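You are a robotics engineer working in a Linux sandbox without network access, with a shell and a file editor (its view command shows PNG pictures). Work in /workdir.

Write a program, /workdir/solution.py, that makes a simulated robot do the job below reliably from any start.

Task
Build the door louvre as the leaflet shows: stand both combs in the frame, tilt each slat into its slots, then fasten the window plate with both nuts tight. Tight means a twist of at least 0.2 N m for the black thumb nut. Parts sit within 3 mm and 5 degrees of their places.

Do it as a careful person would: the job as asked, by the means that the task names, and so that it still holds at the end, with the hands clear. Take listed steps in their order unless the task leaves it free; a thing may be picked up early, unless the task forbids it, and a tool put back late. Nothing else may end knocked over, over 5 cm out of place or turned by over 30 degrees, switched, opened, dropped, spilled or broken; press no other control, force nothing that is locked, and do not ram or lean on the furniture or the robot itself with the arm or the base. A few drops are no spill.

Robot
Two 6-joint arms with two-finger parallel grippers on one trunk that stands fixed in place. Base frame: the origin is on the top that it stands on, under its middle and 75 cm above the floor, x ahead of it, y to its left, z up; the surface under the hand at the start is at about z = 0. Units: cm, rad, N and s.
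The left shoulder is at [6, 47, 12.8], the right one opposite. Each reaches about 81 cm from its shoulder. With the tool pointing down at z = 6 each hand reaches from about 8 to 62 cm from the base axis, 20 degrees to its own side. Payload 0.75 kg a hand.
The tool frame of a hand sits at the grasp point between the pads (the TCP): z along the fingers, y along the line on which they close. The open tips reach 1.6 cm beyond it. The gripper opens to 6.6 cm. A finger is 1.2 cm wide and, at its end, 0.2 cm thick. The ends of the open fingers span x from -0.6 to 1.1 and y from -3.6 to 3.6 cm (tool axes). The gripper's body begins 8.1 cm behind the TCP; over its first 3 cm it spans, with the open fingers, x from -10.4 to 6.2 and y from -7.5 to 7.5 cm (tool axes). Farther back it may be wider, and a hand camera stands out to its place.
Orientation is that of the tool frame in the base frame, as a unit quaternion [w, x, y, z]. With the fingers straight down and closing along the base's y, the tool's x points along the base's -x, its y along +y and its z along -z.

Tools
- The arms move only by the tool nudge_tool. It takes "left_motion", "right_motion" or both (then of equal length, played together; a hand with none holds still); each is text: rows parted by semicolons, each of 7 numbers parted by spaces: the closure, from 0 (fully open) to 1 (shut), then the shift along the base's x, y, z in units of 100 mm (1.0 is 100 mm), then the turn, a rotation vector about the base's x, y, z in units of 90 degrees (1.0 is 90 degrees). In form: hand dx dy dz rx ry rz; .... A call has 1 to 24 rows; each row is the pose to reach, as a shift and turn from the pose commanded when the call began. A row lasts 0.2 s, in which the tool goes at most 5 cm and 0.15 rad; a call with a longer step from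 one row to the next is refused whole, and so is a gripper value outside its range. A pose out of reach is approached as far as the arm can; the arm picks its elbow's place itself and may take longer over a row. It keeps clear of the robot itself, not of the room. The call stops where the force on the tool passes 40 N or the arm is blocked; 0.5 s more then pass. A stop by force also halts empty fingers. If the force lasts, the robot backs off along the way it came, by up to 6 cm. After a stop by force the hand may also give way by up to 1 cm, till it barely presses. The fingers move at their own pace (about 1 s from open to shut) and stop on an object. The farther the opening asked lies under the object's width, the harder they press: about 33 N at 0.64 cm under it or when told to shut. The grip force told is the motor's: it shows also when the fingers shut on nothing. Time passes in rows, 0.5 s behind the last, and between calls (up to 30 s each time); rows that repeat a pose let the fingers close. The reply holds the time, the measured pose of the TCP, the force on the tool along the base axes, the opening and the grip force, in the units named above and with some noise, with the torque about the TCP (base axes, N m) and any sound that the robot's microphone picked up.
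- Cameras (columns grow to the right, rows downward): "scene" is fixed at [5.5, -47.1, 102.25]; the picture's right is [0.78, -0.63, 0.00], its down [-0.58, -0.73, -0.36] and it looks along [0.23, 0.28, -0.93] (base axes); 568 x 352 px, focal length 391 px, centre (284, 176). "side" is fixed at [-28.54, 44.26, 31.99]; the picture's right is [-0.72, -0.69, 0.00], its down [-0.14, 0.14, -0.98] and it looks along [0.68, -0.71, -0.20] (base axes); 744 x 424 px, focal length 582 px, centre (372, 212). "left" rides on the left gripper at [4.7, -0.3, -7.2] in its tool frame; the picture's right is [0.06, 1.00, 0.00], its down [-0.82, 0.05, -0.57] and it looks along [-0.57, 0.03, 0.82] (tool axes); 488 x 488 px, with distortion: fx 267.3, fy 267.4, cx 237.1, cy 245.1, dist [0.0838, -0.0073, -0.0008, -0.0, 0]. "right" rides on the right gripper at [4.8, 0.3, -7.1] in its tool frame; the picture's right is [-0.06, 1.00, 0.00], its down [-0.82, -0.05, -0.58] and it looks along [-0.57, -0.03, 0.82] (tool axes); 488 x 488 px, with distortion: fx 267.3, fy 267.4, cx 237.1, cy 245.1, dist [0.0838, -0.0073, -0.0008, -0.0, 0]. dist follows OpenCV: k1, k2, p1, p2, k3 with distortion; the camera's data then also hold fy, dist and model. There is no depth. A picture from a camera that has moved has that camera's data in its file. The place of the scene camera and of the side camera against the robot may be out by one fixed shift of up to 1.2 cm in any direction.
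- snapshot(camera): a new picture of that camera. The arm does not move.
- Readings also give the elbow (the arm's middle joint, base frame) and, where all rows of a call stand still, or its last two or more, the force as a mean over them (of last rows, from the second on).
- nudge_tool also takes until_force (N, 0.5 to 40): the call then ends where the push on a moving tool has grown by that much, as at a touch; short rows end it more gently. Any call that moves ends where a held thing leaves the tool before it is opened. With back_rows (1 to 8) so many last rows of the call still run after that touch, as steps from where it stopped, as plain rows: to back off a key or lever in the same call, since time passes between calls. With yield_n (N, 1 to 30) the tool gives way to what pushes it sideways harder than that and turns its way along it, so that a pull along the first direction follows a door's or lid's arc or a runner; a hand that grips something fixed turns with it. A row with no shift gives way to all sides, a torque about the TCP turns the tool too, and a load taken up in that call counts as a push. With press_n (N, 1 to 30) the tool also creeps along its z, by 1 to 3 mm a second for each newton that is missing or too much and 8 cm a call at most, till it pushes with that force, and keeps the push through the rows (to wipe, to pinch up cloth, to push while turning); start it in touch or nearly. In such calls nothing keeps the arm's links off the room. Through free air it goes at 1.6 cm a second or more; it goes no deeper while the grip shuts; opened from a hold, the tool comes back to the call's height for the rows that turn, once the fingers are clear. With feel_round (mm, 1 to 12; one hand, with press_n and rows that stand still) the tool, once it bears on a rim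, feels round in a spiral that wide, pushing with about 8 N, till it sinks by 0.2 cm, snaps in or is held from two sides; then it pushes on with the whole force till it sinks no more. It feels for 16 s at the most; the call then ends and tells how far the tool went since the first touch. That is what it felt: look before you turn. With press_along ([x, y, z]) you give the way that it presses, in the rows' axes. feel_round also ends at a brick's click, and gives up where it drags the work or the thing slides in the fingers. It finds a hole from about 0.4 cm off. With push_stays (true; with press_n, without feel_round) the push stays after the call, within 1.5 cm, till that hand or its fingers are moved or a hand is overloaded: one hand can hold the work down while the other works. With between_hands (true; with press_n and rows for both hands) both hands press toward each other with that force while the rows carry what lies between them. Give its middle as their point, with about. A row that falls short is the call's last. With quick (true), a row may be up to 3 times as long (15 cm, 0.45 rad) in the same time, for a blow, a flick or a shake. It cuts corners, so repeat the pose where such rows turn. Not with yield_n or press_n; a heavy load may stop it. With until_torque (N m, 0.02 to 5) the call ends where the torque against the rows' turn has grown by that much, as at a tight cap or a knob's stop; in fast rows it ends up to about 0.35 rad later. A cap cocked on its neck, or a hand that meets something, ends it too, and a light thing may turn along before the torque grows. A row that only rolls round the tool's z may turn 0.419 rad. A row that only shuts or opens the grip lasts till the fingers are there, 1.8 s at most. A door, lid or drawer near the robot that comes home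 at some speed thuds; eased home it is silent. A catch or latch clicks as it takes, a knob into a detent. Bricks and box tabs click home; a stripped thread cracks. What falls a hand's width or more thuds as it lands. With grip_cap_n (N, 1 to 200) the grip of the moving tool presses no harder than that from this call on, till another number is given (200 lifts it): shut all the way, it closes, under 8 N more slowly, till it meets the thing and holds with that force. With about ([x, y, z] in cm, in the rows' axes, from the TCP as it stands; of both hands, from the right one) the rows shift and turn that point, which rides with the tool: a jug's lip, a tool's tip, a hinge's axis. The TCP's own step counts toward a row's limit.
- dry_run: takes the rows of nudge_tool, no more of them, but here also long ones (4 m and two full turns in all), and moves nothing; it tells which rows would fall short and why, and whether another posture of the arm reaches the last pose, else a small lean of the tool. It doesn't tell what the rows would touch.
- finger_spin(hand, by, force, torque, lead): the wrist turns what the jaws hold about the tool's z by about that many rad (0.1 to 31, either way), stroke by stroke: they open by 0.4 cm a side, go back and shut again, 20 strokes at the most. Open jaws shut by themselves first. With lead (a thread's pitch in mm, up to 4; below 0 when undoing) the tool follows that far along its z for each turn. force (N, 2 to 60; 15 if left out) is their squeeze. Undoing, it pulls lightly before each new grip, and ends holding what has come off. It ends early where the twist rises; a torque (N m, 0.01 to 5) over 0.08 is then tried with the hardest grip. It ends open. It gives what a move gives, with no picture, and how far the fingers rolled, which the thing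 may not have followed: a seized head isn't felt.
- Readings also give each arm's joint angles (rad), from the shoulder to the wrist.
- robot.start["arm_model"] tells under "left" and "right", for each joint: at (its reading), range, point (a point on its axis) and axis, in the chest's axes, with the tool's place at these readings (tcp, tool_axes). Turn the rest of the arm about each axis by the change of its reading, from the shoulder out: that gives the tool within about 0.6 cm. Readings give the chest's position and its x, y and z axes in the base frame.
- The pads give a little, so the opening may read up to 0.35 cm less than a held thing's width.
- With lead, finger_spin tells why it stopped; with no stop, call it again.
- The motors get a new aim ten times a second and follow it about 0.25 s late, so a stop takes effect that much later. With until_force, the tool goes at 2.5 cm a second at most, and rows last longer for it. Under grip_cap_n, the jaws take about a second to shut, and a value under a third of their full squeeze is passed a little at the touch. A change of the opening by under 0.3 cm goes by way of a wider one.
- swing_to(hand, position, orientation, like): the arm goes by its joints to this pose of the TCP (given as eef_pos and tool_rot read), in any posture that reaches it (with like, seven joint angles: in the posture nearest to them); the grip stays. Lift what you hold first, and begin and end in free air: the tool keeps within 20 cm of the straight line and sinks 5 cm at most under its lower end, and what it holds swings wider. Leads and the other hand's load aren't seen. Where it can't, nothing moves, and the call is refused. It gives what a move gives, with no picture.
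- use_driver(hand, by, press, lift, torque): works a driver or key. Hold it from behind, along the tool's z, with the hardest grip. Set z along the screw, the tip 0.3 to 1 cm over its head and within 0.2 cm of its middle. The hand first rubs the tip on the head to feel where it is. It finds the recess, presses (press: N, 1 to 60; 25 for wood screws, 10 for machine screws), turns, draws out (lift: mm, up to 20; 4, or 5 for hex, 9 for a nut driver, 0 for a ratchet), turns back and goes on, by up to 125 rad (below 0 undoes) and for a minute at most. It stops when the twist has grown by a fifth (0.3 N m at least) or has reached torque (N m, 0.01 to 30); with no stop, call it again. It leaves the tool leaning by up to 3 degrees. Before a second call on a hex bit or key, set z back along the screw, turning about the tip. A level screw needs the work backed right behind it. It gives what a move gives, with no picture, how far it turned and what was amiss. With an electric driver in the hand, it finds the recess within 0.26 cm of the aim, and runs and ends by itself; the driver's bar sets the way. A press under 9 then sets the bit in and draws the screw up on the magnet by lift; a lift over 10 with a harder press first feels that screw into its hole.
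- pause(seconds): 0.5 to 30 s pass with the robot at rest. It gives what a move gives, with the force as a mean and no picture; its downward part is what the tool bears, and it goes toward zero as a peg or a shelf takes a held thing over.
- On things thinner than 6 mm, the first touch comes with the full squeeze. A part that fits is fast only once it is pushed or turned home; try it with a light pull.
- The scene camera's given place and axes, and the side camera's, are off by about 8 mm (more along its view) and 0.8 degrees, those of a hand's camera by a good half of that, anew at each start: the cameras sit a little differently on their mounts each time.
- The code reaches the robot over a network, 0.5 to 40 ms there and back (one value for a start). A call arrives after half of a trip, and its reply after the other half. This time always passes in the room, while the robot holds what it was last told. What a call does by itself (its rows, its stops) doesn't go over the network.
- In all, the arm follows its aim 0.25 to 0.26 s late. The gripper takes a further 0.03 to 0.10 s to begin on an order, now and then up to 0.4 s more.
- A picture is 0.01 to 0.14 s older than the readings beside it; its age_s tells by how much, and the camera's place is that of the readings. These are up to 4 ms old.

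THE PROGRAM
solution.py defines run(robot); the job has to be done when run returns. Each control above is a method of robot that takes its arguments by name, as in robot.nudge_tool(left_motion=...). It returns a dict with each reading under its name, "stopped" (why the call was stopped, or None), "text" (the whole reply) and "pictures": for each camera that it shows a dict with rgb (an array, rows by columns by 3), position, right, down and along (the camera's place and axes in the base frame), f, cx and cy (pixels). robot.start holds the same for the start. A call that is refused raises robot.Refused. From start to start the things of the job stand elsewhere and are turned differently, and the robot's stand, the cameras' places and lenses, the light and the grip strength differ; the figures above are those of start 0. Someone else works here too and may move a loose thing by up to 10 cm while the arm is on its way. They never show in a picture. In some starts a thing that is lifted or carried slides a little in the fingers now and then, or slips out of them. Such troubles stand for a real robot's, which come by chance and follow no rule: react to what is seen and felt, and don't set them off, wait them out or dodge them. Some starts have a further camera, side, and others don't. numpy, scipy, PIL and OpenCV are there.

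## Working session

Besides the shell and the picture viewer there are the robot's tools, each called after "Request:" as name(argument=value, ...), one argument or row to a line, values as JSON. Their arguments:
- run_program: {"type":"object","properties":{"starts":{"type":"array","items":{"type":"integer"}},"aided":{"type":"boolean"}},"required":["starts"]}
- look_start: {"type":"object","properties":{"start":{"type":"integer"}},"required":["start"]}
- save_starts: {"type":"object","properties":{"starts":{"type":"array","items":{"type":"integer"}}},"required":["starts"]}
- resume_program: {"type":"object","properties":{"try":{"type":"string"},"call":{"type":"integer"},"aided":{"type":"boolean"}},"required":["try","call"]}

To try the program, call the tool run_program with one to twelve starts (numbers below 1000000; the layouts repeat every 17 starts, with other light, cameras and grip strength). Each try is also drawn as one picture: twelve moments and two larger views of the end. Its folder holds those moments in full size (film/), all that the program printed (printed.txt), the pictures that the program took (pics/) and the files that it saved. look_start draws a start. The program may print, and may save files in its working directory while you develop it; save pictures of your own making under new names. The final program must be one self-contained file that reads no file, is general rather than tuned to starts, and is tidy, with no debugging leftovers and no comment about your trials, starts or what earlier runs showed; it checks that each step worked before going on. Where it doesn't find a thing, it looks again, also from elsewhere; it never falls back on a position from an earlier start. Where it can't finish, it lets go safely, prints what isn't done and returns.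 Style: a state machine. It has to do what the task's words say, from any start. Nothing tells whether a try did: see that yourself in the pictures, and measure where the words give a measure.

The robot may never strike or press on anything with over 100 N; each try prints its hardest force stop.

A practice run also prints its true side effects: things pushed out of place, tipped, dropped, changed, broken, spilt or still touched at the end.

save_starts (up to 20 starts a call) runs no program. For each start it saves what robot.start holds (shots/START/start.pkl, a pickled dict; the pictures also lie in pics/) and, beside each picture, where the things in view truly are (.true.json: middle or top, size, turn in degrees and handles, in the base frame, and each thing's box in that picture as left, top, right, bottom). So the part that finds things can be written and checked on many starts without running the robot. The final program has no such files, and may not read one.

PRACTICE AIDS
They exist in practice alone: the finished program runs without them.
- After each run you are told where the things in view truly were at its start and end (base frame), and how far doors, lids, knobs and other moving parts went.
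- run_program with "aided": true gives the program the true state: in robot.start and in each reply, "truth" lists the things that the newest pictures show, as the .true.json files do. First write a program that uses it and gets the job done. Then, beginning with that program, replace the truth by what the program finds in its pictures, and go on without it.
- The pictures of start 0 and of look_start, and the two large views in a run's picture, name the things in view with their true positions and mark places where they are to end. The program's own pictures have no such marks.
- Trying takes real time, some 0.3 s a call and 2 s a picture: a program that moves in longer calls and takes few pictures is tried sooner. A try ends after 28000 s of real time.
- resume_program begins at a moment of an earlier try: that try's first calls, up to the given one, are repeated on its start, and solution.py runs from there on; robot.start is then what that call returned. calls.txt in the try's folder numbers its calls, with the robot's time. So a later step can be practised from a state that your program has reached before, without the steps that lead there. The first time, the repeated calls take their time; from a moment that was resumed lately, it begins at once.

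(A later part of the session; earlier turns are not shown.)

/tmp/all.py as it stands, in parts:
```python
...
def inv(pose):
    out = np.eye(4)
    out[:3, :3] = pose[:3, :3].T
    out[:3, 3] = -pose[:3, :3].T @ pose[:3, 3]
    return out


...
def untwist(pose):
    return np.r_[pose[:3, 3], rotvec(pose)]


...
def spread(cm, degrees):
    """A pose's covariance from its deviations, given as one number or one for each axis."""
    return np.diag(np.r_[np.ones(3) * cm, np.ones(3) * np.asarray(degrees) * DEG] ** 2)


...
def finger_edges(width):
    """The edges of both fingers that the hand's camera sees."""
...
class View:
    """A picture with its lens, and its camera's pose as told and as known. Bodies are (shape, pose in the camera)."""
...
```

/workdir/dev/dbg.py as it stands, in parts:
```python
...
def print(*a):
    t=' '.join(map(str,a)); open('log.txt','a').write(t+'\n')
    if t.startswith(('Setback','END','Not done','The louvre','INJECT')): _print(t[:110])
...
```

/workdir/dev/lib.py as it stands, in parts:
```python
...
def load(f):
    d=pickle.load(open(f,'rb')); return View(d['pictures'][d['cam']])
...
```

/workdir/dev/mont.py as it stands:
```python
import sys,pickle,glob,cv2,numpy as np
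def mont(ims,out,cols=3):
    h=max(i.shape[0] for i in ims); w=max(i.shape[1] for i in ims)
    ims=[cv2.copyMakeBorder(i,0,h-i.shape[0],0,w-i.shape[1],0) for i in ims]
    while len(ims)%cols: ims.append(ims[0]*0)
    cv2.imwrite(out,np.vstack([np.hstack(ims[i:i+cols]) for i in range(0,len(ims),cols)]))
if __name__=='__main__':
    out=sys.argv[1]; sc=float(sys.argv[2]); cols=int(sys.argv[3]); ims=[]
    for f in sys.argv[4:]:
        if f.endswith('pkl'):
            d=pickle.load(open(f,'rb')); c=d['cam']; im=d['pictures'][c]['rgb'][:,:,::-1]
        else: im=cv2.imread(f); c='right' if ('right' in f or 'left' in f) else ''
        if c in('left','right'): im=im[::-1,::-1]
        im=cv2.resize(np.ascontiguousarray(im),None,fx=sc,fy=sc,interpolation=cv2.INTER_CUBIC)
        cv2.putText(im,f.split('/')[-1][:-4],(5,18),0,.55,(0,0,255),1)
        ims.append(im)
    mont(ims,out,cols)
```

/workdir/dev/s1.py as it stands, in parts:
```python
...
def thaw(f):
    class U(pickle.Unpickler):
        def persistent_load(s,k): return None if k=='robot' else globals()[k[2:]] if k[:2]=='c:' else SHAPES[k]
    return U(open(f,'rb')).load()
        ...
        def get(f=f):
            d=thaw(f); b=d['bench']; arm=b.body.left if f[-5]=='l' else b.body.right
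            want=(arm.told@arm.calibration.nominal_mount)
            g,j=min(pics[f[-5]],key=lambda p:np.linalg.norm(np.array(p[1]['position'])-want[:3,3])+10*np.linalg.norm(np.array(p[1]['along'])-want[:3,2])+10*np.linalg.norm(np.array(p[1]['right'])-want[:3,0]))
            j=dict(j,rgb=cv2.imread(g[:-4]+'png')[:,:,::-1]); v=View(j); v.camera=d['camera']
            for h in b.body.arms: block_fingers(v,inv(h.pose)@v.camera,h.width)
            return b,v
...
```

```bash
cd /workdir/dev; cat dbg.py inj.py build.py ed.py s1.py dm.py q18.py
```

```text
import pickle,time,io,base64,traceback,zlib
np.set_printoptions(linewidth=200,suppress=True,precision=2)
D=np.array([1,1,1,57.3,57.3,57.3])
_print=print
def print(*a):
    t=' '.join(map(str,a)); open('log.txt','a').write(t+'\n')
    if t.startswith(('Setback','END','Not done','The louvre','INJECT')): _print(t[:110])
class Spy:
    def __init__(s,robot,n=0): s.r=robot; s.n=n; s.start=robot.start; s.Refused=robot.Refused; s.truth=robot.start.get('truth'); s.clock=0; s.t0=time.time(); s.last=robot.start
    def __getattr__(s,name):
        def call(**kw):
            s.n+=1
            try: r=getattr(s.r,name)(**kw)
            except s.Refused as e: print('  REFUSED',s.n,name,str(e)[:300]); raise
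            if r.get('truth'): s.truth=r['truth']
            s.clock=r.get('clock',s.clock); s.last=r
            extra=[l for l in r.get('text','').split('\n') if l and not l.startswith(('clock','left_','right_','chest','left j','right j','stops so')) ]
            if name!='snapshot' and (extra or r.get('stopped')) and 'torque grew' not in str(r.get('stopped')): print('  SAYS',s.n,name,' | '.join(extra)[:600],'| stopped=',str(r.get('stopped'))[:80])
            return r
        return call
def draw(v,bodies,screens=(),sc=2,text=None):
    im=cv2.resize(np.clip(v.rgb[:,:,::-1],0,255).astype(np.uint8),None,fx=sc,fy=sc,interpolation=cv2.INTER_CUBIC)
    rows=v.outline(bodies,screens) if bodies else []
    if len(rows):
        px,n,_=v.linearise(rows,np.eye(4)); off=v.edge_offsets(px,n,2)
        for p,o,r in zip(px,off,rows):
            c=(0,255,0) if abs(o)<.5+r[6] else (0,0,255)
            cv2.circle(im,tuple(np.round(((p+.5)*sc-.5)*8).astype(int)),7,c,-1,cv2.LINE_AA,3)
    if v.rgb.shape[0]==v.rgb.shape[1]: im=np.ascontiguousarray(im[::-1,::-1])
    if text: cv2.putText(im,text,(5,40),0,.7,(0,255,255),2)
    return im
SHAPES=dict(COMB=COMB,SLAT=SLAT,PLATE=PLATE,NUT=NUT,FRAME=FRAME,BOARD=BOARD)
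CLASSES={c.__name__:c for c in list(globals().values()) if isinstance(c,type) and c.__module__==__name__}
def freeze(obj,robot):
    class P(pickle.Pickler):
        def persistent_id(s,o):
            if o is robot: return 'robot'
            if isinstance(o,Clues): return 'robot'
            if isinstance(o,type) and CLASSES.get(o.__name__) is o: return 'c:'+o.__name__
            if isinstance(o,Shape): return [k for k,v in SHAPES.items() if v is o][0]
    f=io.BytesIO(); P(f,2).dump(obj); return f.getvalue()
def thaw(data,robot):
    class U(pickle.Unpickler):
        def persistent_load(s,k): return robot if k=='robot' else CLASSES[k[2:]] if k[:2]=='c:' else SHAPES[k]
    return U(io.BytesIO(data)).load()
G={}
def wrap(cls,name):
    def deco(f):
        old=getattr(cls,name); setattr(cls,name,lambda s,*a,**k:f(old,s,*a,**k))
    return deco
@wrap(Arm,'read')
def _(old,s,r): old(s,r); s.force=np.array(r[s.side+'_force']); s.squeeze=r[s.side+'_grasp_force']
@wrap(View,'fit')
def _(old,s,bodies,pivot,*a,**k):
    f=old(s,bodies,pivot,*a,**k); f.six=untwist(inv(pivot)@f.pose); s.kit=f; return f
def st(tag,a,goal):
    r=G['r']; print('%4d %5.1f %-5s %s'%(r.n,r.clock,tag,a.side[0]),gap(goal@shift(*TIP),a.pose@shift(*TIP))*D,'F',a.force,'w',a.width)
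@wrap(Body,'move')
def _(old,s,*paths):
    try: old(s,*paths)
    finally:
        for p in paths: st('move',p.arm,p.end)
@wrap(Body,'push')
def _(old,s,p,**k): r=old(s,p,**k); st('push',p.arm,p.end); return r
@wrap(Body,'grip')
def _(old,s,a,o): g=a.pose; old(s,a,o); st('grip',a,g)
@wrap(Bench,'look')
def _(old,s,a,view=None):
    v=old(s,a,view); f=v.kit; v.n=G['r'].n; print('%4d       look  %s %.2f %d'%(v.n,a.side[0],f.share,f.matched.sum()),f.six*D)
    open('v%03d%s.pkl'%(v.n,a.side[0]),'wb').write(freeze(dict(bench=s,camera=v.camera),G['r'])); return v
@wrap(Bench,'measure')
def _(old,s,v,part,cov,*a,**k):
    f=old(s,v,part,cov,*a,**k)
    if not G.get('quiet'):
        print('           meas    %.2f %d'%(f.share,f.matched.sum()),f.six*D)
        B=s.bodies(v,s.known(part))+[(part.shape,inv(v.camera)@f.pose)]
        cv2.imwrite('d%03d.jpg'%G['r'].n,draw(v,B,sc=1.5,text='%d %s'%(G['r'].n,G.get('state',''))))
    return f
def traced(name,old):
    def state(s,*a):
        r=G['r']; G['state']=name; print('== %s call %d t %.0f real %.0f steps left %d'%(name,r.n,r.clock,time.time()-r.t0,len(s.steps)))
        open('s%03d.pkl'%r.n,'wb').write(freeze((s,name),r)) if not a else 0
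        return old(s,*a)
    state.__name__=name; return state
import re as _re
for _n in STATES: setattr(Job,_n,traced(_n,getattr(Job,_n)))
def begin(robot):
    if RESUME:
        r=G['r']=Spy(robot); o=[(n,*thaw(zlib.decompress(base64.b64decode(d)),r)) for n,d in RESUME]
        r.n,job,name=min(o,key=lambda o:sum(np.linalg.norm(a.told[:3,3]-robot.start[a.side+'_eef_pos']) for a in o[1].body.arms))
        job.clues=[]; job.fumbles=[]; job.steps=job.steps[:1]; return job,getattr(job,name)
    r=G['r']=Spy(robot); job=Job(r); return job,job.locate
def desc(K,P): return '%s y%d p%d r%d'%(np.round(carry(K,P[:3,3]),1),np.degrees(np.arctan2(P[1,0],P[0,0]))%180,np.degrees(np.arcsin(min(1,abs(P[2,0])))),np.degrees(np.arcsin(min(1,abs(P[2,1])))))
def truth_near(s,P):
    K=shift(36.2,-24.5)@inv(s.bench.board.pose); c=carry(K,P[:3,3])
    T=[t for t in G['r'].truth or [] if NAMES[s.part.shape].split()[-1] in t['name'] and ('comb' in t['name'])==(s.part.shape is COMB)]
    t=min(T,key=lambda t:np.linalg.norm(t['centre']-c),default=None)
    return t and '%s %s y%s t%s'%(t['name'],t['centre'],t['yaw'],t['tilt'])
@wrap(Job,'sightings')
def _(old,s,v):
    q=G.get('quiet'); G['quiet']=1; t=time.time(); r=old(s,v); G['quiet']=q; K=shift(36.2,-24.5)@inv(s.bench.board.pose)
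    print('           find   ',len(s.clues),'%.0fs'%(time.time()-t),['%.2f %s'%(m,desc(K,P)) for m,P in r[:3]],'TRUE',truth_near(s,r[0][1]) if r else '')
    cv2.imwrite('d%03d.jpg'%G['r'].n,draw(v,[(s.part.shape,inv(v.camera)@P) for _,P in r[:1]],sc=1.5,text='%d find'%G['r'].n)); return r
@wrap(Job,'squeeze')
def _(old,s,arm,width,pose):
    K=shift(36.2,-24.5)@inv(s.bench.board.pose)
    if G['state']=='pick': print('           grasp  ',arm.side,width,desc(K,s.part.pose),'tip',carry(K@pose,TIP),'z',pose[:3,2])
    old(s,arm,width,pose)
@wrap(Bench,'follow_frame')
def _(old,s,v):
    a=s.frame.pose; old(s,v); print('           frame          ',gap(a,s.frame.pose)*D,'tot',gap(s.board.pose@FRAME_REST,s.frame.pose)*D); return v
@wrap(Body,'roll')
def _(old,s,a,*k,**o):
    g=a.pose@shift(z=1); r=old(s,a,*k,**o); R=G['r']
    print('%4d %5.1f roll '%(R.n,R.clock),(a.pose@shift(z=1))[:3,3]-g[:3,3],'q6 %.3f'%a.joints[5],'F',a.force,'T %.2f'%a.torque,R.last['right_ft_torque'],'w',a.width,a.squeeze,r); return r
@wrap(Job,'check')
def _(old,s):
    try: return old(s)
    finally:
        T=[t for t in G['r'].truth or [] if NAMES[s.part.shape].split()[-1] in t['name'] and ('comb' in t['name'])==(s.part.shape is COMB)]
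        c=carry(shift(36.2,-24.5)@FRAME_REST,s.steps[0][1][:3,3]); t=min(T,key=lambda t:np.linalg.norm(t['centre']-c),default=None)
        if t: print('   TRUTH',t['name'],t['centre']-c,t['yaw'],t['tilt'],'  seen',None if s.part.pose is None else gap(s.seat,s.part.pose)*D)
Job.check.__name__='check'
def run(robot):
    job,state=begin(robot); job.run(state); print('END',G['r'].n,G['r'].clock,time.time()-G['r'].t0)
P_DROP={COMB:.5,SLAT:.5,PLATE:.8,NUT:.7}
def rng(): return G.setdefault('rng',np.random.default_rng(int(abs(G['r'].start['left_eef_pos'][0])*100+abs(G['r'].start['right_eef_pos'][1])*1e4)))
@wrap(Job,'squeeze')
def _(old,s,arm,width,pose):
    old(s,arm,width,pose)
    key=len(s.steps); first=G['state']=='pick'
    G['drop']=None
    if key not in G.setdefault('dropped',set()) and G['state'] in('pick','hand_over') and rng().random()<(P_DROP[s.part.shape] if first else .02):
        G['drop']=dict(arm=arm,key=key,skip=1 if first else 0,part=rng().uniform(.02,.9)**1.5,name=NAMES[s.part.shape],state=G['state'])
@wrap(Job,'picks')
def _(old,s):
    if G.pop('force',0): print('INJECT shove'); return []
    return old(s)
@wrap(Body,'play')
def _(old,s,*paths,**o):
    d=G.get('drop'); mine=[p for p in paths if d and p.arm is d['arm'] and len(p)]
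    if not mine or not d['arm'].load or (d['state']=='hand_over' and G['state'] not in('stand','slot')): return old(s,*paths,**o)
    if d['skip']: d['skip']-=1; return old(s,*paths,**o)
    G['drop']=None; G['dropped'].add(d['key']); p=mine[0]; arm=p.arm; k=int(len(p)*d['part']); w=min(arm.width+1.2,6.6)
    for q in paths: del q[k+2:]
    p[k:]=[(j,w) for j,_ in p[k:]]
    old(s,*paths,**o); s.grip(arm,w); s.grip(arm,0)
    K=shift(36.2,-24.5)@inv(G['job'].bench.board.pose); G['force']=rng().random()<.12
    print('INJECT',d['name'],arm.side,d['state'],'at',np.round(carry(K,arm.load.pose[:3,3]),1),'w',arm.width)
    for q in paths: q.arm.lose_command()
    return None
_begin=begin
def begin(robot):
    job,state=_begin(robot); G['job']=job; return job,state
import glob,sys,re,base64,zlib
s=''.join(open(f).read() for f in sorted(glob.glob('/workdir/src/*.py')))
args=sys.argv[1:]; res=[]
for a in list(args):
    if ':' in a:
        t,n=a.split(':'); args.remove(a)
        res.append((int(n),base64.b64encode(zlib.compress(open(glob.glob('/workdir/runs/%s*/s%03d.pkl'%(t,int(n)))[0],'rb').read())).decode()))
if args:
    states=[m for m in re.findall(r'\n    def (\w+)\(self(?:, trouble)?\)',s[s.index('class Job'):]) if re.search(r'self\.%s\b(?!\()'%m,s) and m not in ('seat','blade','picks','shoves') or m in ('recover','locate')]
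    s+='\n\nSTATES=%r\nRESUME=%r\n'%(states,res)
for f in args: s+='\n\n'+open('/workdir/dev/'+f).read()
open('/workdir/solution.py','w').write(s); compile(s,'s','exec'); print(len(s.splitlines()),'lines')
def sub(f,a,b,n=1):
    f='/workdir/'+f; s=open(f).read(); assert s.count(a)>=1,(f,a); assert n==0 or s.count(a)==n,(f,a,s.count(a)); open(f,'w').write(s.replace(a,b))
def between(f,a,b,new):
    f='/workdir/'+f; s=open(f).read(); i=s.index(a); j=s.index(b,i) if b else len(s); open(f,'w').write(s[:i]+new+s[j:])
H,SH,K,V,A,B,S,G,J=['src/'+n+'.py' for n in '00_head 10_shapes 12_kit 20_vision 30_arm 40_bench 45_search 50_grips 60_job'.split()]
from lib import *
import json,io
SHAPES=dict(COMB=COMB,SLAT=SLAT,PLATE=PLATE,NUT=NUT,FRAME=FRAME,BOARD=BOARD)
def thaw(f):
    class U(pickle.Unpickler):
        def persistent_load(s,k): return None if k=='robot' else globals()[k[2:]] if k[:2]=='c:' else SHAPES[k]
    return U(open(f,'rb')).load()
def views(run):
    """(bench, view) for each saved look"""
    pics={s:[] for s in 'lr'}
    for f in sorted(glob.glob('/workdir/runs/%s/pics/*_left.json'%run)+glob.glob('/workdir/runs/%s/pics/*_right.json'%run)):
        pics['l' if 'left' in f[-10:] else 'r'].append((f,json.load(open(f))))
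    for f in sorted(glob.glob('/workdir/runs/%s/v*.pkl'%run)):
        def get(f=f):
            d=thaw(f); b=d['bench']; arm=b.body.left if f[-5]=='l' else b.body.right
            want=(arm.told@arm.calibration.nominal_mount)
            g,j=min(pics[f[-5]],key=lambda p:np.linalg.norm(np.array(p[1]['position'])-want[:3,3])+10*np.linalg.norm(np.array(p[1]['along'])-want[:3,2])+10*np.linalg.norm(np.array(p[1]['right'])-want[:3,0]))
            j=dict(j,rgb=cv2.imread(g[:-4]+'png')[:,:,::-1]); v=View(j); v.camera=d['camera']
            for h in b.body.arms: block_fingers(v,inv(h.pose)@v.camera,h.width)
            return b,v
        yield os.path.basename(f)[:-4],get
if __name__=='__main__':
  ims=[]
  for run,names in (('008_start3',('v001r','v005r','v008r','v011r','v013r','v007l')),):
    for name,get in views(run):
        if name not in names: continue
        b,v=get(); K=shift(36.2,-24.5)@inv(b.board.pose); B=[]
        for i in (2,3,5,7,14):
            p=b.parts[i]; old=p.pose; p.pose=None; t=time.time(); F=Finder(b,v,p); r=F.find()
            seen=old is not None and v.shows(carry(inv(v.camera)@old,p.shape.table[:,:3])).mean()
            print(name,i,'%.1fs'%(time.time()-t),'inview %.2f'%seen,['%.2f/%.2f %s %d'%(m,sh,np.round(carry(K,P[:3,3]),1),np.degrees(np.arccos(min(1,P[2,2])))) for m,P,sh in r[:3]], None if old is None else np.round(carry(K,old[:3,3]),1)); p.pose=old
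            if r: B.append((p.shape,inv(v.camera)@r[0][1]))
        ims.append(draw(v,B,sc=1,text=name))
  mont(ims,'/workdir/v/a.png',3)
# dm.py run n n n ... -> montage of the debug pictures nearest after those calls
import cv2,glob,sys
from mont import mont
ims=[]
for a in sys.argv[1:]:
    if '_' in a: run=a; continue
    fs=sorted(glob.glob('/workdir/runs/%s/d*.jpg'%run)); f=min(fs,key=lambda f:abs(int(f[-7:-4])-int(a)-.1))
    ims.append(cv2.resize(cv2.imread(f),(480,480),interpolation=cv2.INTER_AREA))
mont(ims,'/workdir/v/a.png',4)
from s1 import *
ims=[]
for a in sys.argv[1:]:
    run,names=a.split(':'); V=dict(views(run))
    for n in names.split(','):
        k=[k for k in V if k[1:4]=='%03d'%int(n)][0]; b,v=V[k]()
        ims.append(cv2.resize(draw(v,b.bodies(v,b.known()),sc=2,text=run[-2:]+k),(640,640),interpolation=cv2.INTER_AREA))
mont(ims,'/workdir/v/a.png',3)
```

```bash
cd /workdir/runs/028_start78; ls | head -30; head -20 calls.txt; head -60 log.txt; grep -rn "snapshot" /workdir/dev/*.py | head
```

```text
calls.txt
d015.jpg
d027.jpg
d029.jpg
d031.jpg
d037.jpg
d045.jpg
d054.jpg
d062.jpg
d067.jpg
d069.jpg
d070.jpg
d074.jpg
d079.jpg
d081.jpg
d087.jpg
d096.jpg
d105.jpg
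d112.jpg
d114.jpg
d115.jpg
d118.jpg
d126.jpg
d128.jpg
d130.jpg
d132.jpg
d134.jpg
d136.jpg
d148.jpg
d150.jpg
1 3.2 s snapshot
2 3.8 s snapshot
3 5.3 s swing_to
4 6.0 s swing_to
5 7.7 s nudge_tool
6 7.7 s snapshot
7 8.0 s snapshot
8 11.2 s nudge_tool
9 11.2 s snapshot
10 11.7 s snapshot
11 15.6 s nudge_tool
12 15.6 s snapshot
13 15.8 s snapshot
14 18.1 s nudge_tool
15 18.1 s snapshot
16 20.3 s nudge_tool
17 21.9 s nudge_tool
18 23.2 s nudge_tool
19 24.8 s nudge_tool
20 25.5 s nudge_tool
== locate call 0 t 0 real 0 steps left 14
== survey call 0 t 0 real 6 steps left 14
   1       look  l 0.97 906 [-0.56  2.28  1.88  1.18  0.06 -3.95]
   2       look  r 0.89 1833 [ 1.18  1.56  1.66 -1.49  1.88 -1.99]
   5   7.7 move  l [-0.12 -0.16  0.24 -0.24 -0.05 -0.2 ] F [ 1.9 -3.6 -0.6] w 6.61
   5   7.7 move  r [0.   0.1  0.02 0.37 0.1  0.21] F [-0.3  0.5  1.3] w 6.61
   6       look  l 0.96 768 [ 0.66 -0.4  -0.09  0.14  0.29 -0.67]
   7       look  r 0.96 1029 [-0.26  0.15  0.13  0.24 -0.16  0.22]
   8  11.2 move  l [ 0.04  0.17 -0.21  0.1  -0.02 -0.04] F [ 1.6 -3.1  0.4] w 6.61
   8  11.2 move  r [-0.05 -0.13 -0.   -0.47 -0.05 -0.06] F [3.  0.5 0.3] w 6.61
   9       look  l 0.35 875 [-0.09 -0.13 -0.25 -0.07 -0.49  0.08]
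  10       look  r 0.93 1264 [ 0.07  0.11  0.06  0.59  0.04 -0.13]
  11  15.6 move  l [ 0.23  0.11 -0.01  0.2  -0.1   0.3 ] F [-2.3  3.6  0. ] w 6.61
  11  15.6 move  r [-0.03 -0.05 -0.08 -0.28  0.16  0.06] F [-2.  -0.9 -0.9] w 6.61
  12       look  l 0.94 981 [-0.04  0.23 -0.02  0.05  0.19  0.32]
  13       look  r 0.96 1486 [-0.17  0.09  0.06  0.17  0.07 -0.04]
== choose call 13 t 16 real 34 steps left 14
== pick call 13 t 16 real 34 steps left 14
  14  18.1 move  r [ 0.07 -0.25  0.07 -0.04 -0.27  0.  ] F [1.  2.2 0. ] w 6.61
  14  18.1 move  l [-0.01 -0.08  0.07 -0.06 -0.08 -0.25] F [ 2.5 -2.   0.3] w 6.61
  15       look  r 0.99 1017 [-0.07 -0.01 -0.07  0.03  0.03  0.05]
           meas    1.00 252 [-0.01 -0.02 -0.01  0.02 -0.14 -0.05]
  16  20.3 push  r [ 0.09  0.11 -0.1  -0.06  0.13  0.12] F [-0.1  0.5  0.5] w 5.71
           grasp   right 4.4 [ 25.  -24.5   2.8] y90 p0 r0 tip [ 24.98 -24.55   1.84] z [ 0. -0. -1.]
  17  21.9 grip  r [ 0.03 -0.1  -0.06 -0.09 -0.09 -0.41] F [1.1 0.1 7. ] w 4.3
  18  23.2 move  r [-0.14  0.02 -0.04  0.14 -0.2   0.09] F [ 0.2  0.1 -1.6] w 4.3
== carry_on call 18 t 23 real 46 steps left 14
== relay call 18 t 23 real 46 steps left 14
  20  25.5 grip  r [-0.01 -0.02 -0.02 -0.09  0.22  0.18] F [-2.1 -2.1 -0.8] w 5.49
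  21  26.8 grip  r [-0.    0.01  0.03  0.01  0.    0.09] F [-0.9 -2.2  0.1] w 0.0
INJECT comb right pick at [ 21.7 -23.1   9.5] w 0.0
  21  26.8 move  r [ -8.2  -12.81  -5.15 -79.27  69.31 -48.62] F [-0.9 -2.2  0.1] w 0.0
  21  26.8 move  l [-4.62 26.45  2.73 89.7  -0.11  0.03] F [ 1.6 -1.5  0.6] w 6.61
Setback in relay: a move was stopped
== recover call 21 t 27 real 49 steps left 14
  22  27.8 grip  r [ 0.12  0.07 -0.02  0.11 -0.23 -0.02] F [-0.4 -0.7  0.5] w 0.59
  23  29.1 push  r [ 0.65  0.5   0.71  0.87 -0.64  0.14] F [ 0.4 -0.3 -1.4] w 0.59
== search call 23 t 29 real 51 steps left 14
  26  33.8 move  r [ 0.1   0.25  0.19  0.21 -0.1   0.  ] F [ 1.4  0.8 -0.5] w 6.61
  26  33.8 move  l [-0.03 -0.11 -0.02 -0.3   0.15  0.18] F [-1.4  1.8 -1.1] w 6.61
  27       look  r 0.84 818 [ 0.02  0.03  0.01 -0.16  0.01 -0.19]
           find    1 8s ['0.38 [ 24.3 -24.    2.9] y92 p0 r0'] TRUE comb plate [24.2, -24.0, 2.9] y-87.0 t0
  28  40.2 move  r [-0.07 -0.1  -0.13 -0.18 -0.03 -0.28] F [2.4 1.6 0.4] w 6.61
  28  40.2 move  l [-0.04 -0.08 -0.04  0.04  0.39  0.08] F [-2.8  1.1 -0.3] w 6.61
  29       look  r 0.87 880 [ 0.02  0.01 -0.03 -0.03  0.04  0.21]
           find    2 20s ['0.76 [ 24.3 -24.    2.9] y92 p0 r0'] TRUE comb plate [24.2, -24.0, 2.9] y-87.0 t0
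== pick call 29 t 40 real 91 steps left 14
  30  52.5 move  r [ 0.04  0.15 -0.16  0.11 -0.07  0.24] F [-1.2 -1.2 -0.2] w 6.61
  30  52.5 move  l [ 0.09 -0.01 -0.05  0.06 -0.19  0.09] F [ 2.  -3.   0.4] w 6.61
  31       look  r 0.92 722 [-0.   -0.02 -0.03 -0.    0.13  0.21]
           find    3 12s ['1.11 [ 24.3 -24.    2.9] y92 p0 r0'] TRUE comb plate [24.2, -24.0, 2.9] y-87.0 t0
  32  62.6 push  r [-0.03 -0.19  0.07 -0.11  0.08 -0.41] F [ 0.4 -0.1  1. ] w 5.71
           grasp   right 4.4 [ 24.3 -24.    2.9] y92 p0 r0 tip [ 24.28 -24.05   1.85] z [ 0. -0. -1.]
  33  64.1 grip  r [-0.04 -0.05 -0.12 -0.25  0.07 -0.  ] F [-1.2  0.2  6.9] w 4.3
  34  65.4 move  r [-0.08 -0.08 -0.04 -0.27  0.2   0.1 ] F [-0.2  0.1 -1.8] w 4.3
== carry_on call 34 t 65 real 131 steps left 14
== relay call 34 t 65 real 131 steps left 14
  35  70.8 move  r [ 0.12 -0.15  0.09  0.18 -0.01  0.04] F [0.6 0.1 0.9] w 4.3
  35  70.8 move  l [ 0.13  0.04  0.11  0.08 -0.17  0.16] F [0.2 0.  1.1] w 6.19
  36       look  r 0.82 409 [ 0.01 -0.03  0.12  0.01  0.06  0.15]
/workdir/dev/base0.py:41:    r=robot.snapshot(camera=cam)
/workdir/dev/dbg.py:18:            if name!='snapshot' and (extra or r.get('stopped')) and 'torque grew' not in str(r.get('stopped')): print('  SAYS',s.n,name,' | '.join(extra)[:600],'| stopped=',str(r.get('stopped'))[:80])
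/workdir/dev/e1.py:24:            robot.snapshot(camera=cam)
/workdir/dev/e3.py:2:    r=G['r']; r.snapshot(camera='scene'); T=[t for t in r.truth if name in t['name']]
/workdir/dev/e5.py:2:    r=G['r']; r.snapshot(camera='scene'); T=[t for t in r.truth if name in t['name']]
```

```bash
cd /workdir/dev; cat q21.py q20.py q19.py; cat lib.py
```

```text
from s1 import *
D=np.array([1,1,1,57.3,57.3,57.3])
for run in sorted(glob.glob('/workdir/runs/02[0128]_start*')):
    out=run[-11:]
    for side in ('left','right'):
        fs=sorted(glob.glob(run+'/pics/*_%s.json'%side))[:2]; J=[json.load(open(f)) for f in fs]
        out+=' %s'%(np.array(J[1]['position'])-J[0]['position'])
    job,_=thaw(sorted(glob.glob(run+'/s*.pkl'))[3])
    print(out,job.left.calibration.state[18:]*D,job.right.calibration.state[18:]*D)
from s1 import *
from scipy.optimize import least_squares
D=np.array([1,1,1,57.3,57.3,57.3])
run,side=sys.argv[1:3]; V=dict(views(run)); obs=[]
for k in [k for k in V if k[-1]==side][:int(sys.argv[3])]:
    b,v=V[k](); arm=b.body.left if k[-1]=='l' else b.body.right
    d=arm.calibration.doubt(arm.calibration.camera_model(arm.joints)); still=[p for p in b.parts if p.on_rest or p.seat is not None]
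    f=v.fit(b.bodies(v,still),np.eye(4),9*d+spread(.4,1),b.bodies(v,b.known(*still)),600)
    if f.good(.7,120): obs.append((k,arm.joints,v.camera@inv(f.pose),f.cov+spread(.025,.05)))
C=Calibration(arm.linkage,arm.calibration.nominal_mount); sd=np.sqrt(np.diag(C.cov))+1e-6
b,v=V[obs[0][0]](); f=v.fit([(finger_edges(6.6),inv(C.mount()))],np.eye(4),spread(.4,.35),tries=120); print('mount',f.share,untwist(inv(f.pose))*D,np.sqrt(np.diag(f.cov))*D)
M=C.mount()@inv(f.pose); W=lambda c:np.linalg.cholesky(np.linalg.inv(c)).T
def res(x): return np.concatenate([x/sd,W(f.cov+spread(.05,.1))@untwist(inv(C.mount(x))@M)]+[W(c)@untwist(inv(C.camera_model(j)(x))@P) for _,j,P,c in obs])
s=least_squares(res,np.zeros(24),x_scale=sd).x
print(s[:6]*57.3,s[6:12]*1000,s[12:18]*D,s[18:]*D); print('sigmas',s/sd)
for k,j,P,c in obs: print(k,untwist(inv(C.camera_model(j)(s))@P)*D,j)
from s1 import *
D=np.array([1,1,1,57.3,57.3,57.3])
run=sys.argv[1]; V=dict(views(run))
for n in sys.argv[2].split(','):
    k=[k for k in V if k[1:4]=='%03d'%int(n)][0]; b,v=V[k](); arm=b.body.left if k[-1]=='l' else b.body.right
    d=arm.calibration.doubt(arm.calibration.camera_model(arm.joints)); still=[p for p in b.parts if p.on_rest or p.seat is not None]
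    f=v.fit(b.bodies(v,still),np.eye(4),9*d+spread(.4,1),b.bodies(v,b.known(*still)),1000)
    print(k,'doubt',np.sqrt(np.diag(d))*D,'%.2f %d'%(f.share,f.matched.sum()),untwist(f.pose)*D,'joints',arm.joints)
    s=arm.calibration.state; print('    ',s[:6]*57.3,s[6:12]*1000,s[12:18]*D,s[18:]*D)
import glob,pickle,time,sys,os
open('/tmp/all.py','w').write(''.join(open(_f).read() for _f in sorted(glob.glob('/workdir/src/*.py')))); exec(compile(open('/tmp/all.py').read(),'/tmp/all.py','exec'))
np.set_printoptions(linewidth=200,suppress=True,precision=2)
from mont import mont
def load(f):
    d=pickle.load(open(f,'rb')); return View(d['pictures'][d['cam']])
def draw(v,bodies,screens=(),sc=2,flip=True,text=None,im=None):
    if im is None:
        im=cv2.resize(np.clip(v.rgb[:,:,::-1],0,255).astype(np.uint8),None,fx=sc,fy=sc,interpolation=cv2.INTER_CUBIC)
        cs,_=cv2.findContours(cv2.resize(v.blocked,None,fx=sc,fy=sc,interpolation=cv2.INTER_NEAREST),cv2.RETR_LIST,cv2.CHAIN_APPROX_NONE)
        cv2.drawContours(im,cs,-1,(200,0,200),1)
    rows=v.outline(bodies,screens) if bodies else []
    if len(rows):
        px,n,_=v.linearise(rows,np.eye(4)); off=v.edge_offsets(px,n,2)
        for p,o,r in zip(px,off,rows):
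            c=(0,255,0) if abs(o)<.5+r[6] else (0,0,255)
            cv2.circle(im,tuple(np.round(((p+.5)*sc-.5)*8).astype(int)),8,c,-1,cv2.LINE_AA,3)
    if flip: im=np.ascontiguousarray(im[::-1,::-1])
    if text: cv2.putText(im,text,(5,18),0,.55,(0,255,255),1)
    return im
```

```bash
cd /workdir/dev; sed -n 36,50p base0.py; f=$(ls /workdir/runs/00[1-4]*/*.pkl | head -3); echo $f; python3 - <<'E'
import glob,pickle
for f in sorted(glob.glob('/workdir/runs/00[1-4]*/*.pkl'))[:3]:
    d=pickle.load(open(f,'rb'))
    print(f,type(d),list(d.keys()) if isinstance(d,dict) else len(d))
    if isinstance(d,dict): print(d.get('text'))
E
python3 q21.py 2>&1 | tail -30
```

```text
    def go(s,p,R=None,g=None,step=3.,ang=.12,hold=0,**kw):
        R=s.R if R is None else R; g=s.g if g is None else g
        rows=s.rows([(np.array(p,float),R,g)],step,ang)
        return s.play(rows+[rows[-1]]*hold,**kw)
def snap(robot,cam,tag):
    r=robot.snapshot(camera=cam)
    d=dict(r); d['tag']=tag; d['cam']=cam
    pickle.dump(d,open('snap_%03d_%s.pkl'%(len(LOG),tag),'wb')); LOG.append(tag)
    return r
/workdir/runs/003_start0/snap_000_leaf.pkl /workdir/runs/003_start0/snap_001_leaf.pkl /workdir/runs/003_start0/snap_002_leaf.pkl
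/workdir/runs/003_start0/snap_000_leaf.pkl <class 'dict'> ['stopped', 'text', 'taken', 'truth', 'pictures', 'tag', 'cam']
taken
/workdir/runs/003_start0/snap_001_leaf.pkl <class 'dict'> ['stopped', 'text', 'taken', 'truth', 'pictures', 'tag', 'cam']
taken
/workdir/runs/003_start0/snap_002_leaf.pkl <class 'dict'> ['stopped', 'text', 'taken', 'truth', 'pictures', 'tag', 'cam']
taken
020_start25 [0.   0.01 0.  ] [ 0.    0.   -0.01] [-0.86 -0.   -0.39  0.05 -0.4  -0.31] [ 0.07  0.2   0.42 -0.4   0.34  0.23]
020_start30 [ 0.01 -0.01 -0.05] [ 0.02 -0.01  0.  ] [0.03 0.   0.83 0.09 0.13 0.11] [-0.23  0.35 -1.1   0.36  0.15 -0.38]
021_start51 [ 0.02  0.02 -0.02] [ 0.03 -0.01  0.02] [ 0.15 -0.08 -0.2  -0.23 -0.03  0.07] [ 0.08  0.57 -0.73 -0.55 -0.36  0.08]
021_start52 [ 0.06 -0.08 -0.18] [-0.01 -0.01  0.03] [-0.3   0.16  0.6  -0.33 -0.03  0.51] [ 0.31  0.34  0.54 -0.14 -0.19  0.4 ]
021_start54 [ 0.02 -0.07 -0.26] [ 0.01  0.01 -0.01] [ 0.06  0.44 -0.08  0.21 -0.08 -0.16] [ 0.28 -0.01  0.36  0.25  0.09  0.01]
021_start55 [-0.01 -0.03 -0.01] [-0.01 -0.03  0.01] [ 0.07  0.32 -0.1   0.01  0.21 -0.18] [-0.05 -0.04  0.04 -0.3  -0.29 -0.16]
021_start57 [-0.13  0.12  0.29] [-0.03 -0.02 -0.01] [-0.02  0.36  0.24 -0.15  0.57  0.29] [-0.22  0.36 -0.47 -0.12 -0.26  0.3 ]
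021_start60 [ 0.   -0.01 -0.01] [ 0.01  0.   -0.01] [-0.27  0.15  0.18 -0.54  0.38 -0.17] [ 0.31 -0.13 -1.42 -0.37 -0.44 -0.16]
021_start61 [ 0.01 -0.03 -0.04] [0.   0.01 0.01] [0.25 0.2  0.36 0.11 0.13 0.08] [0.17 0.14 0.46 0.12 0.18 0.07]
021_start62 [ 0.02 -0.04 -0.07] [ 0.   -0.01 -0.01] [-0.29  0.56 -0.45  0.03 -0.31  0.27] [ 0.02 -0.05  0.11  0.26  0.6  -0.17]
021_start63 [-0.03 -0.01  0.02] [ 0.   -0.01  0.  ] [-0.61 -0.02  0.74 -0.07  0.03 -0.08] [-0.59 -0.05  1.03 -0.19  0.03  0.15]
021_start65 [-0.05  0.05  0.04] [ 0.    0.   -0.01] [ 0.03 -0.44  1.15 -0.28  0.11 -0.26] [ 0.46  0.17 -1.03  0.34 -0.26 -0.53]
021_start66 [ 0.    0.   -0.01] [0.   0.01 0.  ] [ 0.03 -0.27 -0.14 -0.63  0.34  0.08] [ 0.1  -0.29  0.28  0.45  0.04  0.37]
021_start67 [0.01 0.01 0.  ] [0.   0.01 0.  ] [ 0.1  -0.15 -0.49  0.14  0.22  0.3 ] [-0.35  0.08 -0.69 -0.52 -0.05  0.27]
022_start70 [-0.03  0.01  0.01] [ 0.05  0.02 -0.04] [ 0.38  0.54  0.53 -0.78  0.18 -0.5 ] [ 0.44  0.11  0.04 -0.18 -0.24 -0.13]
022_start71 [0.   0.01 0.  ] [ 0.02 -0.01  0.  ] [ 0.09 -0.27 -0.41 -0.09  0.07  0.07] [ 0.13 -0.16  0.23 -0.56 -0.28 -0.02]
022_start72 [ 0.01 -0.01 -0.05] [0.   0.01 0.  ] [-0.08 -0.51 -0.03 -0.01  0.4   0.08] [ 0.07 -0.32  0.53  0.58 -0.04 -0.01]
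022_start73 [ 0.02  0.02 -0.03] [ 0.01 -0.01  0.  ] [-0.17  0.26  0.53  0.03  0.17 -0.73] [-0.35 -0.52  0.01  0.11 -0.12 -0.05]
022_start74 [ 0.04  0.   -0.02] [0.   0.02 0.01] [-0.2   0.39 -0.08 -0.59 -0.13 -0.56] [ 0.39  0.27  0.15  0.3  -0.2  -0.09]
022_start75 [ 0.02 -0.03 -0.05] [0.   0.01 0.  ] [ 0.12  0.12 -0.05  0.29 -0.12  0.02] [ 0.26 -0.01  0.58 -0.26 -0.56  0.05]
022_start76 [ 0.   -0.01 -0.01] [0.01 0.01 0.01] [ 0.15  0.11 -0.52  0.   -0.34  0.04] [ 0.19 -0.25 -0.88  0.08 -0.11 -0.12]
022_start77 [-0.01  0.01  0.  ] [0.   0.04 0.01] [-0.23  0.34 -0.52  0.22  0.09  0.13] [ 0.08  0.19 -0.42  0.25  0.55  0.4 ]
028_start78 [-0.09  0.13  0.27] [ 0.02 -0.01  0.  ] [-0.02 -0.53  0.12 -0.08  0.1  -0.41] [ 0.47  0.37 -0.56 -0.17 -0.34 -0.07]
028_start79 [ 0.01  0.01 -0.02] [-0.02 -0.01  0.02] [-0.12  0.03  0.83  0.12 -0.13 -0.4 ] [ 0.38  0.02  0.46 -0.49  0.11  0.38]
028_start80 [ 0.02  0.   -0.08] [-0.01  0.01  0.01] [-0.53  0.5  -0.16 -0.31  0.25  0.29] [-0.46  0.26  0.31 -0.13  0.3   0.92]
028_start81 [0.   0.02 0.03] [0.   0.   0.03] [ 0.14 -0.41  0.14  0.66  0.02 -0.41] [ 0.22  0.2   0.19  0.33  0.01 -0.23]
028_start82 [0.02 0.01 0.  ] [-0.01 -0.01 -0.01] [ 0.54 -0.18  0.11 -0.48  0.28 -0.  ] [-0.46 -0.22  0.33 -0.34 -0.59 -0.43]
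028_start83 [ 0.01 -0.01 -0.05] [0.02 0.   0.  ] [-0.35  0.22  0.59 -0.53  0.12  0.28] [-0.04  0.02 -0.13 -0.17 -0.46 -0.25]
028_start84 [ 0.01 -0.02 -0.05] [0.   0.01 0.01] [ 0.36 -0.05 -0.03  0.48  0.15 -0.57] [ 0.4  -0.21  0.63  0.29  0.28 -0.21]
028_start85 [ 0.03  0.   -0.05] [-0.01  0.    0.02] [-0.19  0.21  0.51 -0.18  0.17 -0.29] [-0.33 -0.25 -1.19 -0.56 -0.17 -0.01]
```

```bash
cd /workdir/dev; cat > q22.py <<'E'
from s1 import *
D=np.array([1,1,1,57.3,57.3,57.3])
for run in sorted(glob.glob('/workdir/runs/02[0128]_start*')):
    job,_=thaw(sorted(glob.glob(run+'/s*.pkl'))[0])
    for arm in job.body.arms:
        out=run[-11:]+' '+arm.side[0]
        for f in sorted(glob.glob(run+'/pics/*_%s.json'%arm.side))[1:5]:
            v=View(dict(json.load(open(f)),rgb=cv2.imread(f[:-4]+'png')[:,:,::-1]))
            fit=v.fit([(finger_edges(6.6),inv(arm.calibration.nominal_mount))],np.eye(4),spread(.4,.35),tries=120)
            out+=' | %.2f %s'%(fit.share,untwist(inv(fit.pose))[:3])
        print(out)
E
python3 q22.py
```

```text
020_start22 l | 0.98 [-0.04  0.42 -0.3 ] | 0.95 [-0.04  0.43 -0.3 ] | 0.94 [-0.03  0.42 -0.3 ] | 0.90 [-0.05  0.42 -0.31]
020_start22 r | 0.95 [0.49 0.08 0.73] | 0.95 [0.5  0.09 0.73] | 0.96 [0.48 0.09 0.73] | 0.96 [0.51 0.08 0.72]
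020_start24 l | 0.98 [-0.24  0.27  0.94] | 0.92 [-0.25  0.28  0.93] | 0.97 [-0.23  0.27  0.93] | 0.93 [-0.24  0.28  0.93]
020_start24 r | 0.98 [-0.1  -0.29  0.11] | 0.89 [-0.09 -0.29  0.11] | 0.97 [-0.1  -0.29  0.12] | 0.99 [-0.09 -0.29  0.11]
020_start25 l | 0.97 [-0.92 -0.02 -0.27] | 0.96 [-0.92 -0.02 -0.28] | 0.96 [-0.92 -0.03 -0.28] | 0.93 [-0.94 -0.02 -0.27]
020_start25 r | 0.93 [0.08 0.24 0.62] | 0.99 [0.09 0.25 0.62] | 0.99 [0.08 0.24 0.62] | 0.97 [0.09 0.24 0.62]
020_start30 l | 0.78 [-0.09  0.06  0.71] | 0.88 [-0.01 -0.01  0.97] | 0.93 [ 0.01 -0.02  0.97] | 0.91 [-0.01 -0.02  0.97]
020_start30 r | 0.86 [-0.21  0.33 -0.92] | 0.98 [-0.22  0.34 -0.92] | 0.96 [-0.22  0.34 -0.92] | 0.99 [-0.22  0.34 -0.92]
021_start51 l | 0.98 [ 0.12 -0.1  -0.08] | 0.99 [ 0.12 -0.09 -0.09] | 0.95 [ 0.12 -0.09 -0.08] | 0.93 [ 0.12 -0.1  -0.08]
021_start51 r | 0.96 [ 0.07  0.62 -0.54] | 0.96 [ 0.07  0.62 -0.54] | 0.94 [ 0.05  0.62 -0.55] | 0.91 [ 0.06  0.61 -0.55]
021_start52 l | 0.97 [-0.28  0.18  0.7 ] | 0.95 [-0.29  0.2   0.69] | 0.96 [-0.27  0.18  0.7 ] | 0.90 [-0.3   0.18  0.7 ]
021_start52 r | 0.92 [0.31 0.4  0.74] | 0.98 [0.32 0.4  0.74] | 0.96 [0.31 0.41 0.74] | 0.94 [0.32 0.4  0.73]
021_start54 l | 0.97 [0.08 0.45 0.02] | 0.85 [0.08 0.45 0.01] | 0.95 [0.08 0.44 0.01] | 0.88 [0.06 0.44 0.01]
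021_start54 r | 0.93 [0.28 0.01 0.51] | 0.99 [0.28 0.02 0.5 ] | 0.96 [0.27 0.02 0.51] | 0.97 [0.28 0.01 0.5 ]
021_start55 l | 0.96 [0.06 0.32 0.03] | 0.94 [0.06 0.33 0.03] | 0.96 [0.05 0.32 0.03] | 0.90 [0.05 0.32 0.03]
021_start55 r | 0.96 [-0.05  0.01  0.24] | 0.96 [-0.05  0.02  0.23] | 0.99 [-0.06  0.02  0.24] | 0.96 [-0.04  0.02  0.23]
021_start57 l | 0.92 [-0.01  0.36  0.27] | 0.93 [-0.    0.37  0.26] | 0.95 [0.   0.36 0.26] | 0.91 [-0.01  0.36  0.27]
021_start57 r | 0.97 [-0.23  0.39 -0.33] | 0.97 [-0.22  0.4  -0.34] | 0.96 [-0.24  0.4  -0.34] | 0.96 [-0.23  0.39 -0.34]
021_start60 l | 1.00 [-0.26  0.12  0.21] | 0.99 [-0.25  0.12  0.21] | 0.96 [-0.24  0.13  0.21] | 0.93 [-0.26  0.12  0.21]
021_start60 r | 0.96 [ 0.25 -0.07 -1.23] | 0.96 [ 0.25 -0.07 -1.24] | 0.97 [ 0.24 -0.07 -1.23] | 0.99 [ 0.25 -0.07 -1.24]
021_start61 l | 0.97 [0.23 0.16 0.49] | 0.95 [0.23 0.16 0.5 ] | 0.96 [0.24 0.16 0.49] | 0.90 [0.23 0.16 0.49]
021_start61 r | 0.89 [0.14 0.15 0.64] | 0.97 [0.14 0.16 0.63] | 0.97 [0.13 0.16 0.63] | 0.94 [0.14 0.15 0.63]
021_start62 l | 0.98 [-0.35  0.57 -0.3 ] | 0.89 [-0.35  0.57 -0.31] | 0.96 [-0.35  0.56 -0.3 ] | 0.96 [-0.36  0.56 -0.3 ]
021_start62 r | 0.94 [ 0.07 -0.03  0.29] | 0.99 [ 0.07 -0.03  0.29] | 0.96 [ 0.06 -0.03  0.29] | 0.98 [ 0.06 -0.03  0.29]
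021_start63 l | 0.97 [-0.66 -0.01  0.86] | 0.96 [-0.65  0.02  0.85] | 0.91 [-0.63 -0.01  0.86] | 0.89 [-0.66 -0.    0.86]
021_start63 r | 0.64 [-0.85  0.21  0.59] | 0.59 [-0.59  1.11  0.13] | 0.54 [-0.43  0.13  0.54] | 0.70 [-0.73  0.11  0.91]
021_start65 l | 0.54 [ 0.41 -0.16 -0.08] | 0.62 [ 0.25 -0.22  0.59] | 0.62 [ 0.34 -0.22  0.18] | 0.63 [ 0.16 -0.31  0.81]
021_start65 r | 0.94 [ 0.44  0.2  -0.84] | 0.97 [ 0.44  0.2  -0.85] | 0.92 [ 0.43  0.2  -0.85] | 0.89 [ 0.43  0.19 -0.84]
021_start66 l | 0.96 [ 0.02 -0.28 -0.03] | 0.98 [ 0.02 -0.29 -0.04] | 0.99 [ 0.03 -0.28 -0.04] | 0.94 [ 0.02 -0.29 -0.04]
021_start66 r | 0.93 [ 0.11 -0.28  0.47] | 0.98 [ 0.12 -0.27  0.46] | 0.98 [ 0.11 -0.26  0.46] | 0.98 [ 0.12 -0.27  0.46]
021_start67 l | 0.99 [ 0.08 -0.21 -0.38] | 0.96 [ 0.08 -0.21 -0.39] | 0.99 [ 0.08 -0.2  -0.38] | 0.93 [ 0.08 -0.21 -0.38]
021_start67 r | 0.99 [-0.33  0.13 -0.49] | 0.96 [-0.33  0.14 -0.5 ] | 0.98 [-0.35  0.13 -0.5 ] | 0.99 [-0.35  0.13 -0.5 ]
022_start70 l | 0.95 [0.41 0.54 0.67] | 0.96 [0.4  0.54 0.67] | 0.99 [0.42 0.54 0.67] | 0.90 [0.4  0.54 0.67]
022_start70 r | 0.94 [0.4  0.15 0.25] | 0.93 [0.4  0.15 0.25] | 0.96 [0.38 0.16 0.25] | 0.95 [0.38 0.14 0.24]
022_start71 l | 1.00 [ 0.06 -0.28 -0.29] | 0.94 [ 0.06 -0.27 -0.3 ] | 0.99 [ 0.07 -0.27 -0.3 ] | 0.94 [ 0.06 -0.28 -0.3 ]
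022_start71 r | 0.94 [ 0.13 -0.08  0.42] | 0.98 [ 0.14 -0.08  0.42] | 0.97 [ 0.12 -0.07  0.42] | 0.99 [ 0.14 -0.07  0.41]
022_start72 l | 1.00 [-0.08 -0.52  0.08] | 0.94 [-0.07 -0.52  0.08] | 0.99 [-0.07 -0.52  0.08] | 0.96 [-0.07 -0.53  0.08]
022_start72 r | 0.97 [ 0.06 -0.31  0.7 ] | 0.96 [ 0.07 -0.31  0.69] | 0.99 [ 0.05 -0.31  0.69] | 0.99 [ 0.06 -0.31  0.69]
022_start73 l | 0.96 [-0.18  0.25  0.65] | 0.91 [-0.19  0.27  0.64] | 0.96 [-0.17  0.25  0.65] | 0.96 [-0.19  0.26  0.65]
022_start73 r | 0.96 [-0.35 -0.5   0.18] | 0.95 [-0.35 -0.5   0.18] | 0.98 [-0.36 -0.49  0.17] | 0.99 [-0.36 -0.5   0.17]
022_start74 l | 0.99 [-0.23  0.39  0.03] | 0.96 [-0.24  0.4   0.03] | 0.98 [-0.23  0.4   0.03] | 0.93 [-0.23  0.39  0.03]
022_start74 r | 0.94 [0.34 0.29 0.33] | 0.99 [0.35 0.3  0.34] | 0.96 [0.35 0.3  0.33] | 0.95 [0.35 0.3  0.33]
022_start75 l | 0.96 [0.11 0.07 0.08] | 0.97 [0.11 0.08 0.07] | 0.96 [0.13 0.07 0.07] | 0.91 [0.11 0.07 0.07]
022_start75 r | 0.91 [0.21 0.02 0.73] | 0.96 [0.21 0.02 0.73] | 0.97 [0.21 0.02 0.73] | 0.96 [0.22 0.02 0.72]
022_start76 l | 0.99 [ 0.09  0.1  -0.37] | 0.95 [ 0.09  0.1  -0.38] | 0.94 [ 0.09  0.09 -0.37] | 0.96 [ 0.08  0.09 -0.38]
022_start76 r | 0.95 [ 0.17 -0.23 -0.67] | 0.95 [ 0.18 -0.24 -0.67] | 0.89 [ 0.14 -0.24 -0.67] | 0.94 [ 0.18 -0.23 -0.67]
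022_start77 l | 0.99 [-0.25  0.33 -0.49] | 0.98 [-0.24  0.33 -0.5 ] | 0.96 [-0.24  0.33 -0.5 ] | 0.93 [-0.25  0.32 -0.49]
022_start77 r | 1.00 [ 0.12  0.19 -0.26] | 0.96 [ 0.12  0.19 -0.26] | 0.97 [ 0.11  0.19 -0.26] | 0.96 [ 0.12  0.19 -0.26]
028_start78 l | 0.99 [ 0.02 -0.47  0.17] | 0.96 [ 0.03 -0.47  0.17] | 0.97 [ 0.04 -0.47  0.16] | 0.93 [ 0.02 -0.47  0.17]
028_start78 r | 0.95 [ 0.44  0.44 -0.4 ] | 0.99 [ 0.45  0.45 -0.4 ] | 0.96 [ 0.43  0.46 -0.41] | 0.95 [ 0.44  0.44 -0.4 ]
028_start79 l | 0.97 [-0.13  0.03  0.88] | 0.95 [-0.14  0.04  0.88] | 0.95 [-0.12  0.03  0.88] | 0.94 [-0.15  0.03  0.88]
028_start79 r | 0.94 [0.38 0.1  0.61] | 0.98 [0.38 0.11 0.61] | 0.97 [0.37 0.11 0.61] | 0.96 [0.39 0.11 0.6 ]
028_start80 l | 0.96 [-0.53  0.54 -0.13] | 0.97 [-0.54  0.55 -0.13] | 0.96 [-0.53  0.54 -0.13] | 0.96 [-0.53  0.55 -0.13]
028_start80 r | 0.98 [-0.45  0.34  0.46] | 0.98 [-0.45  0.35  0.46] | 1.00 [-0.45  0.34  0.46] | 0.98 [-0.44  0.34  0.46]
028_start81 l | 1.00 [ 0.15 -0.51  0.22] | 0.95 [ 0.16 -0.51  0.22] | 0.97 [ 0.17 -0.5   0.22] | 0.93 [ 0.16 -0.51  0.21]
028_start81 r | 0.91 [0.22 0.25 0.34] | 0.96 [0.23 0.25 0.34] | 0.96 [0.22 0.25 0.34] | 0.96 [0.22 0.24 0.33]
028_start82 l | 0.99 [ 0.53 -0.16  0.23] | 0.96 [ 0.53 -0.16  0.23] | 0.92 [ 0.54 -0.17  0.24] | 0.93 [ 0.52 -0.16  0.22]
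028_start82 r | 0.94 [-0.5  -0.17  0.51] | 0.98 [-0.5  -0.17  0.51] | 0.78 [-0.46 -0.06  0.19] | 0.99 [-0.5  -0.17  0.5 ]
028_start83 l | 0.98 [-0.34  0.27  0.63] | 0.85 [-0.35  0.28  0.62] | 0.93 [-0.33  0.26  0.61] | 0.90 [-0.36  0.27  0.62]
028_start83 r | 0.95 [-0.08  0.07  0.02] | 0.92 [-0.07  0.08  0.02] | 0.96 [-0.08  0.08  0.01] | 0.96 [-0.07  0.08  0.01]
028_start84 l | 0.94 [ 0.33 -0.07  0.03] | 0.93 [ 0.33 -0.06  0.02] | 0.98 [ 0.34 -0.06  0.02] | 0.91 [ 0.33 -0.07  0.02]
028_start84 r | 0.93 [ 0.4  -0.18  0.8 ] | 0.96 [ 0.4  -0.18  0.8 ] | 0.99 [ 0.39 -0.18  0.79] | 0.93 [ 0.4  -0.19  0.79]
028_start85 l | 0.96 [-0.14  0.2   0.66] | 0.92 [-0.14  0.2   0.67] | 0.93 [-0.12  0.2   0.66] | 0.93 [-0.15  0.21  0.66]
028_start85 r | 0.97 [-0.35 -0.17 -0.95] | 0.96 [-0.35 -0.16 -0.96] | 0.89 [-0.39 -0.15 -0.97] | 0.93 [-0.35 -0.16 -0.97]
```

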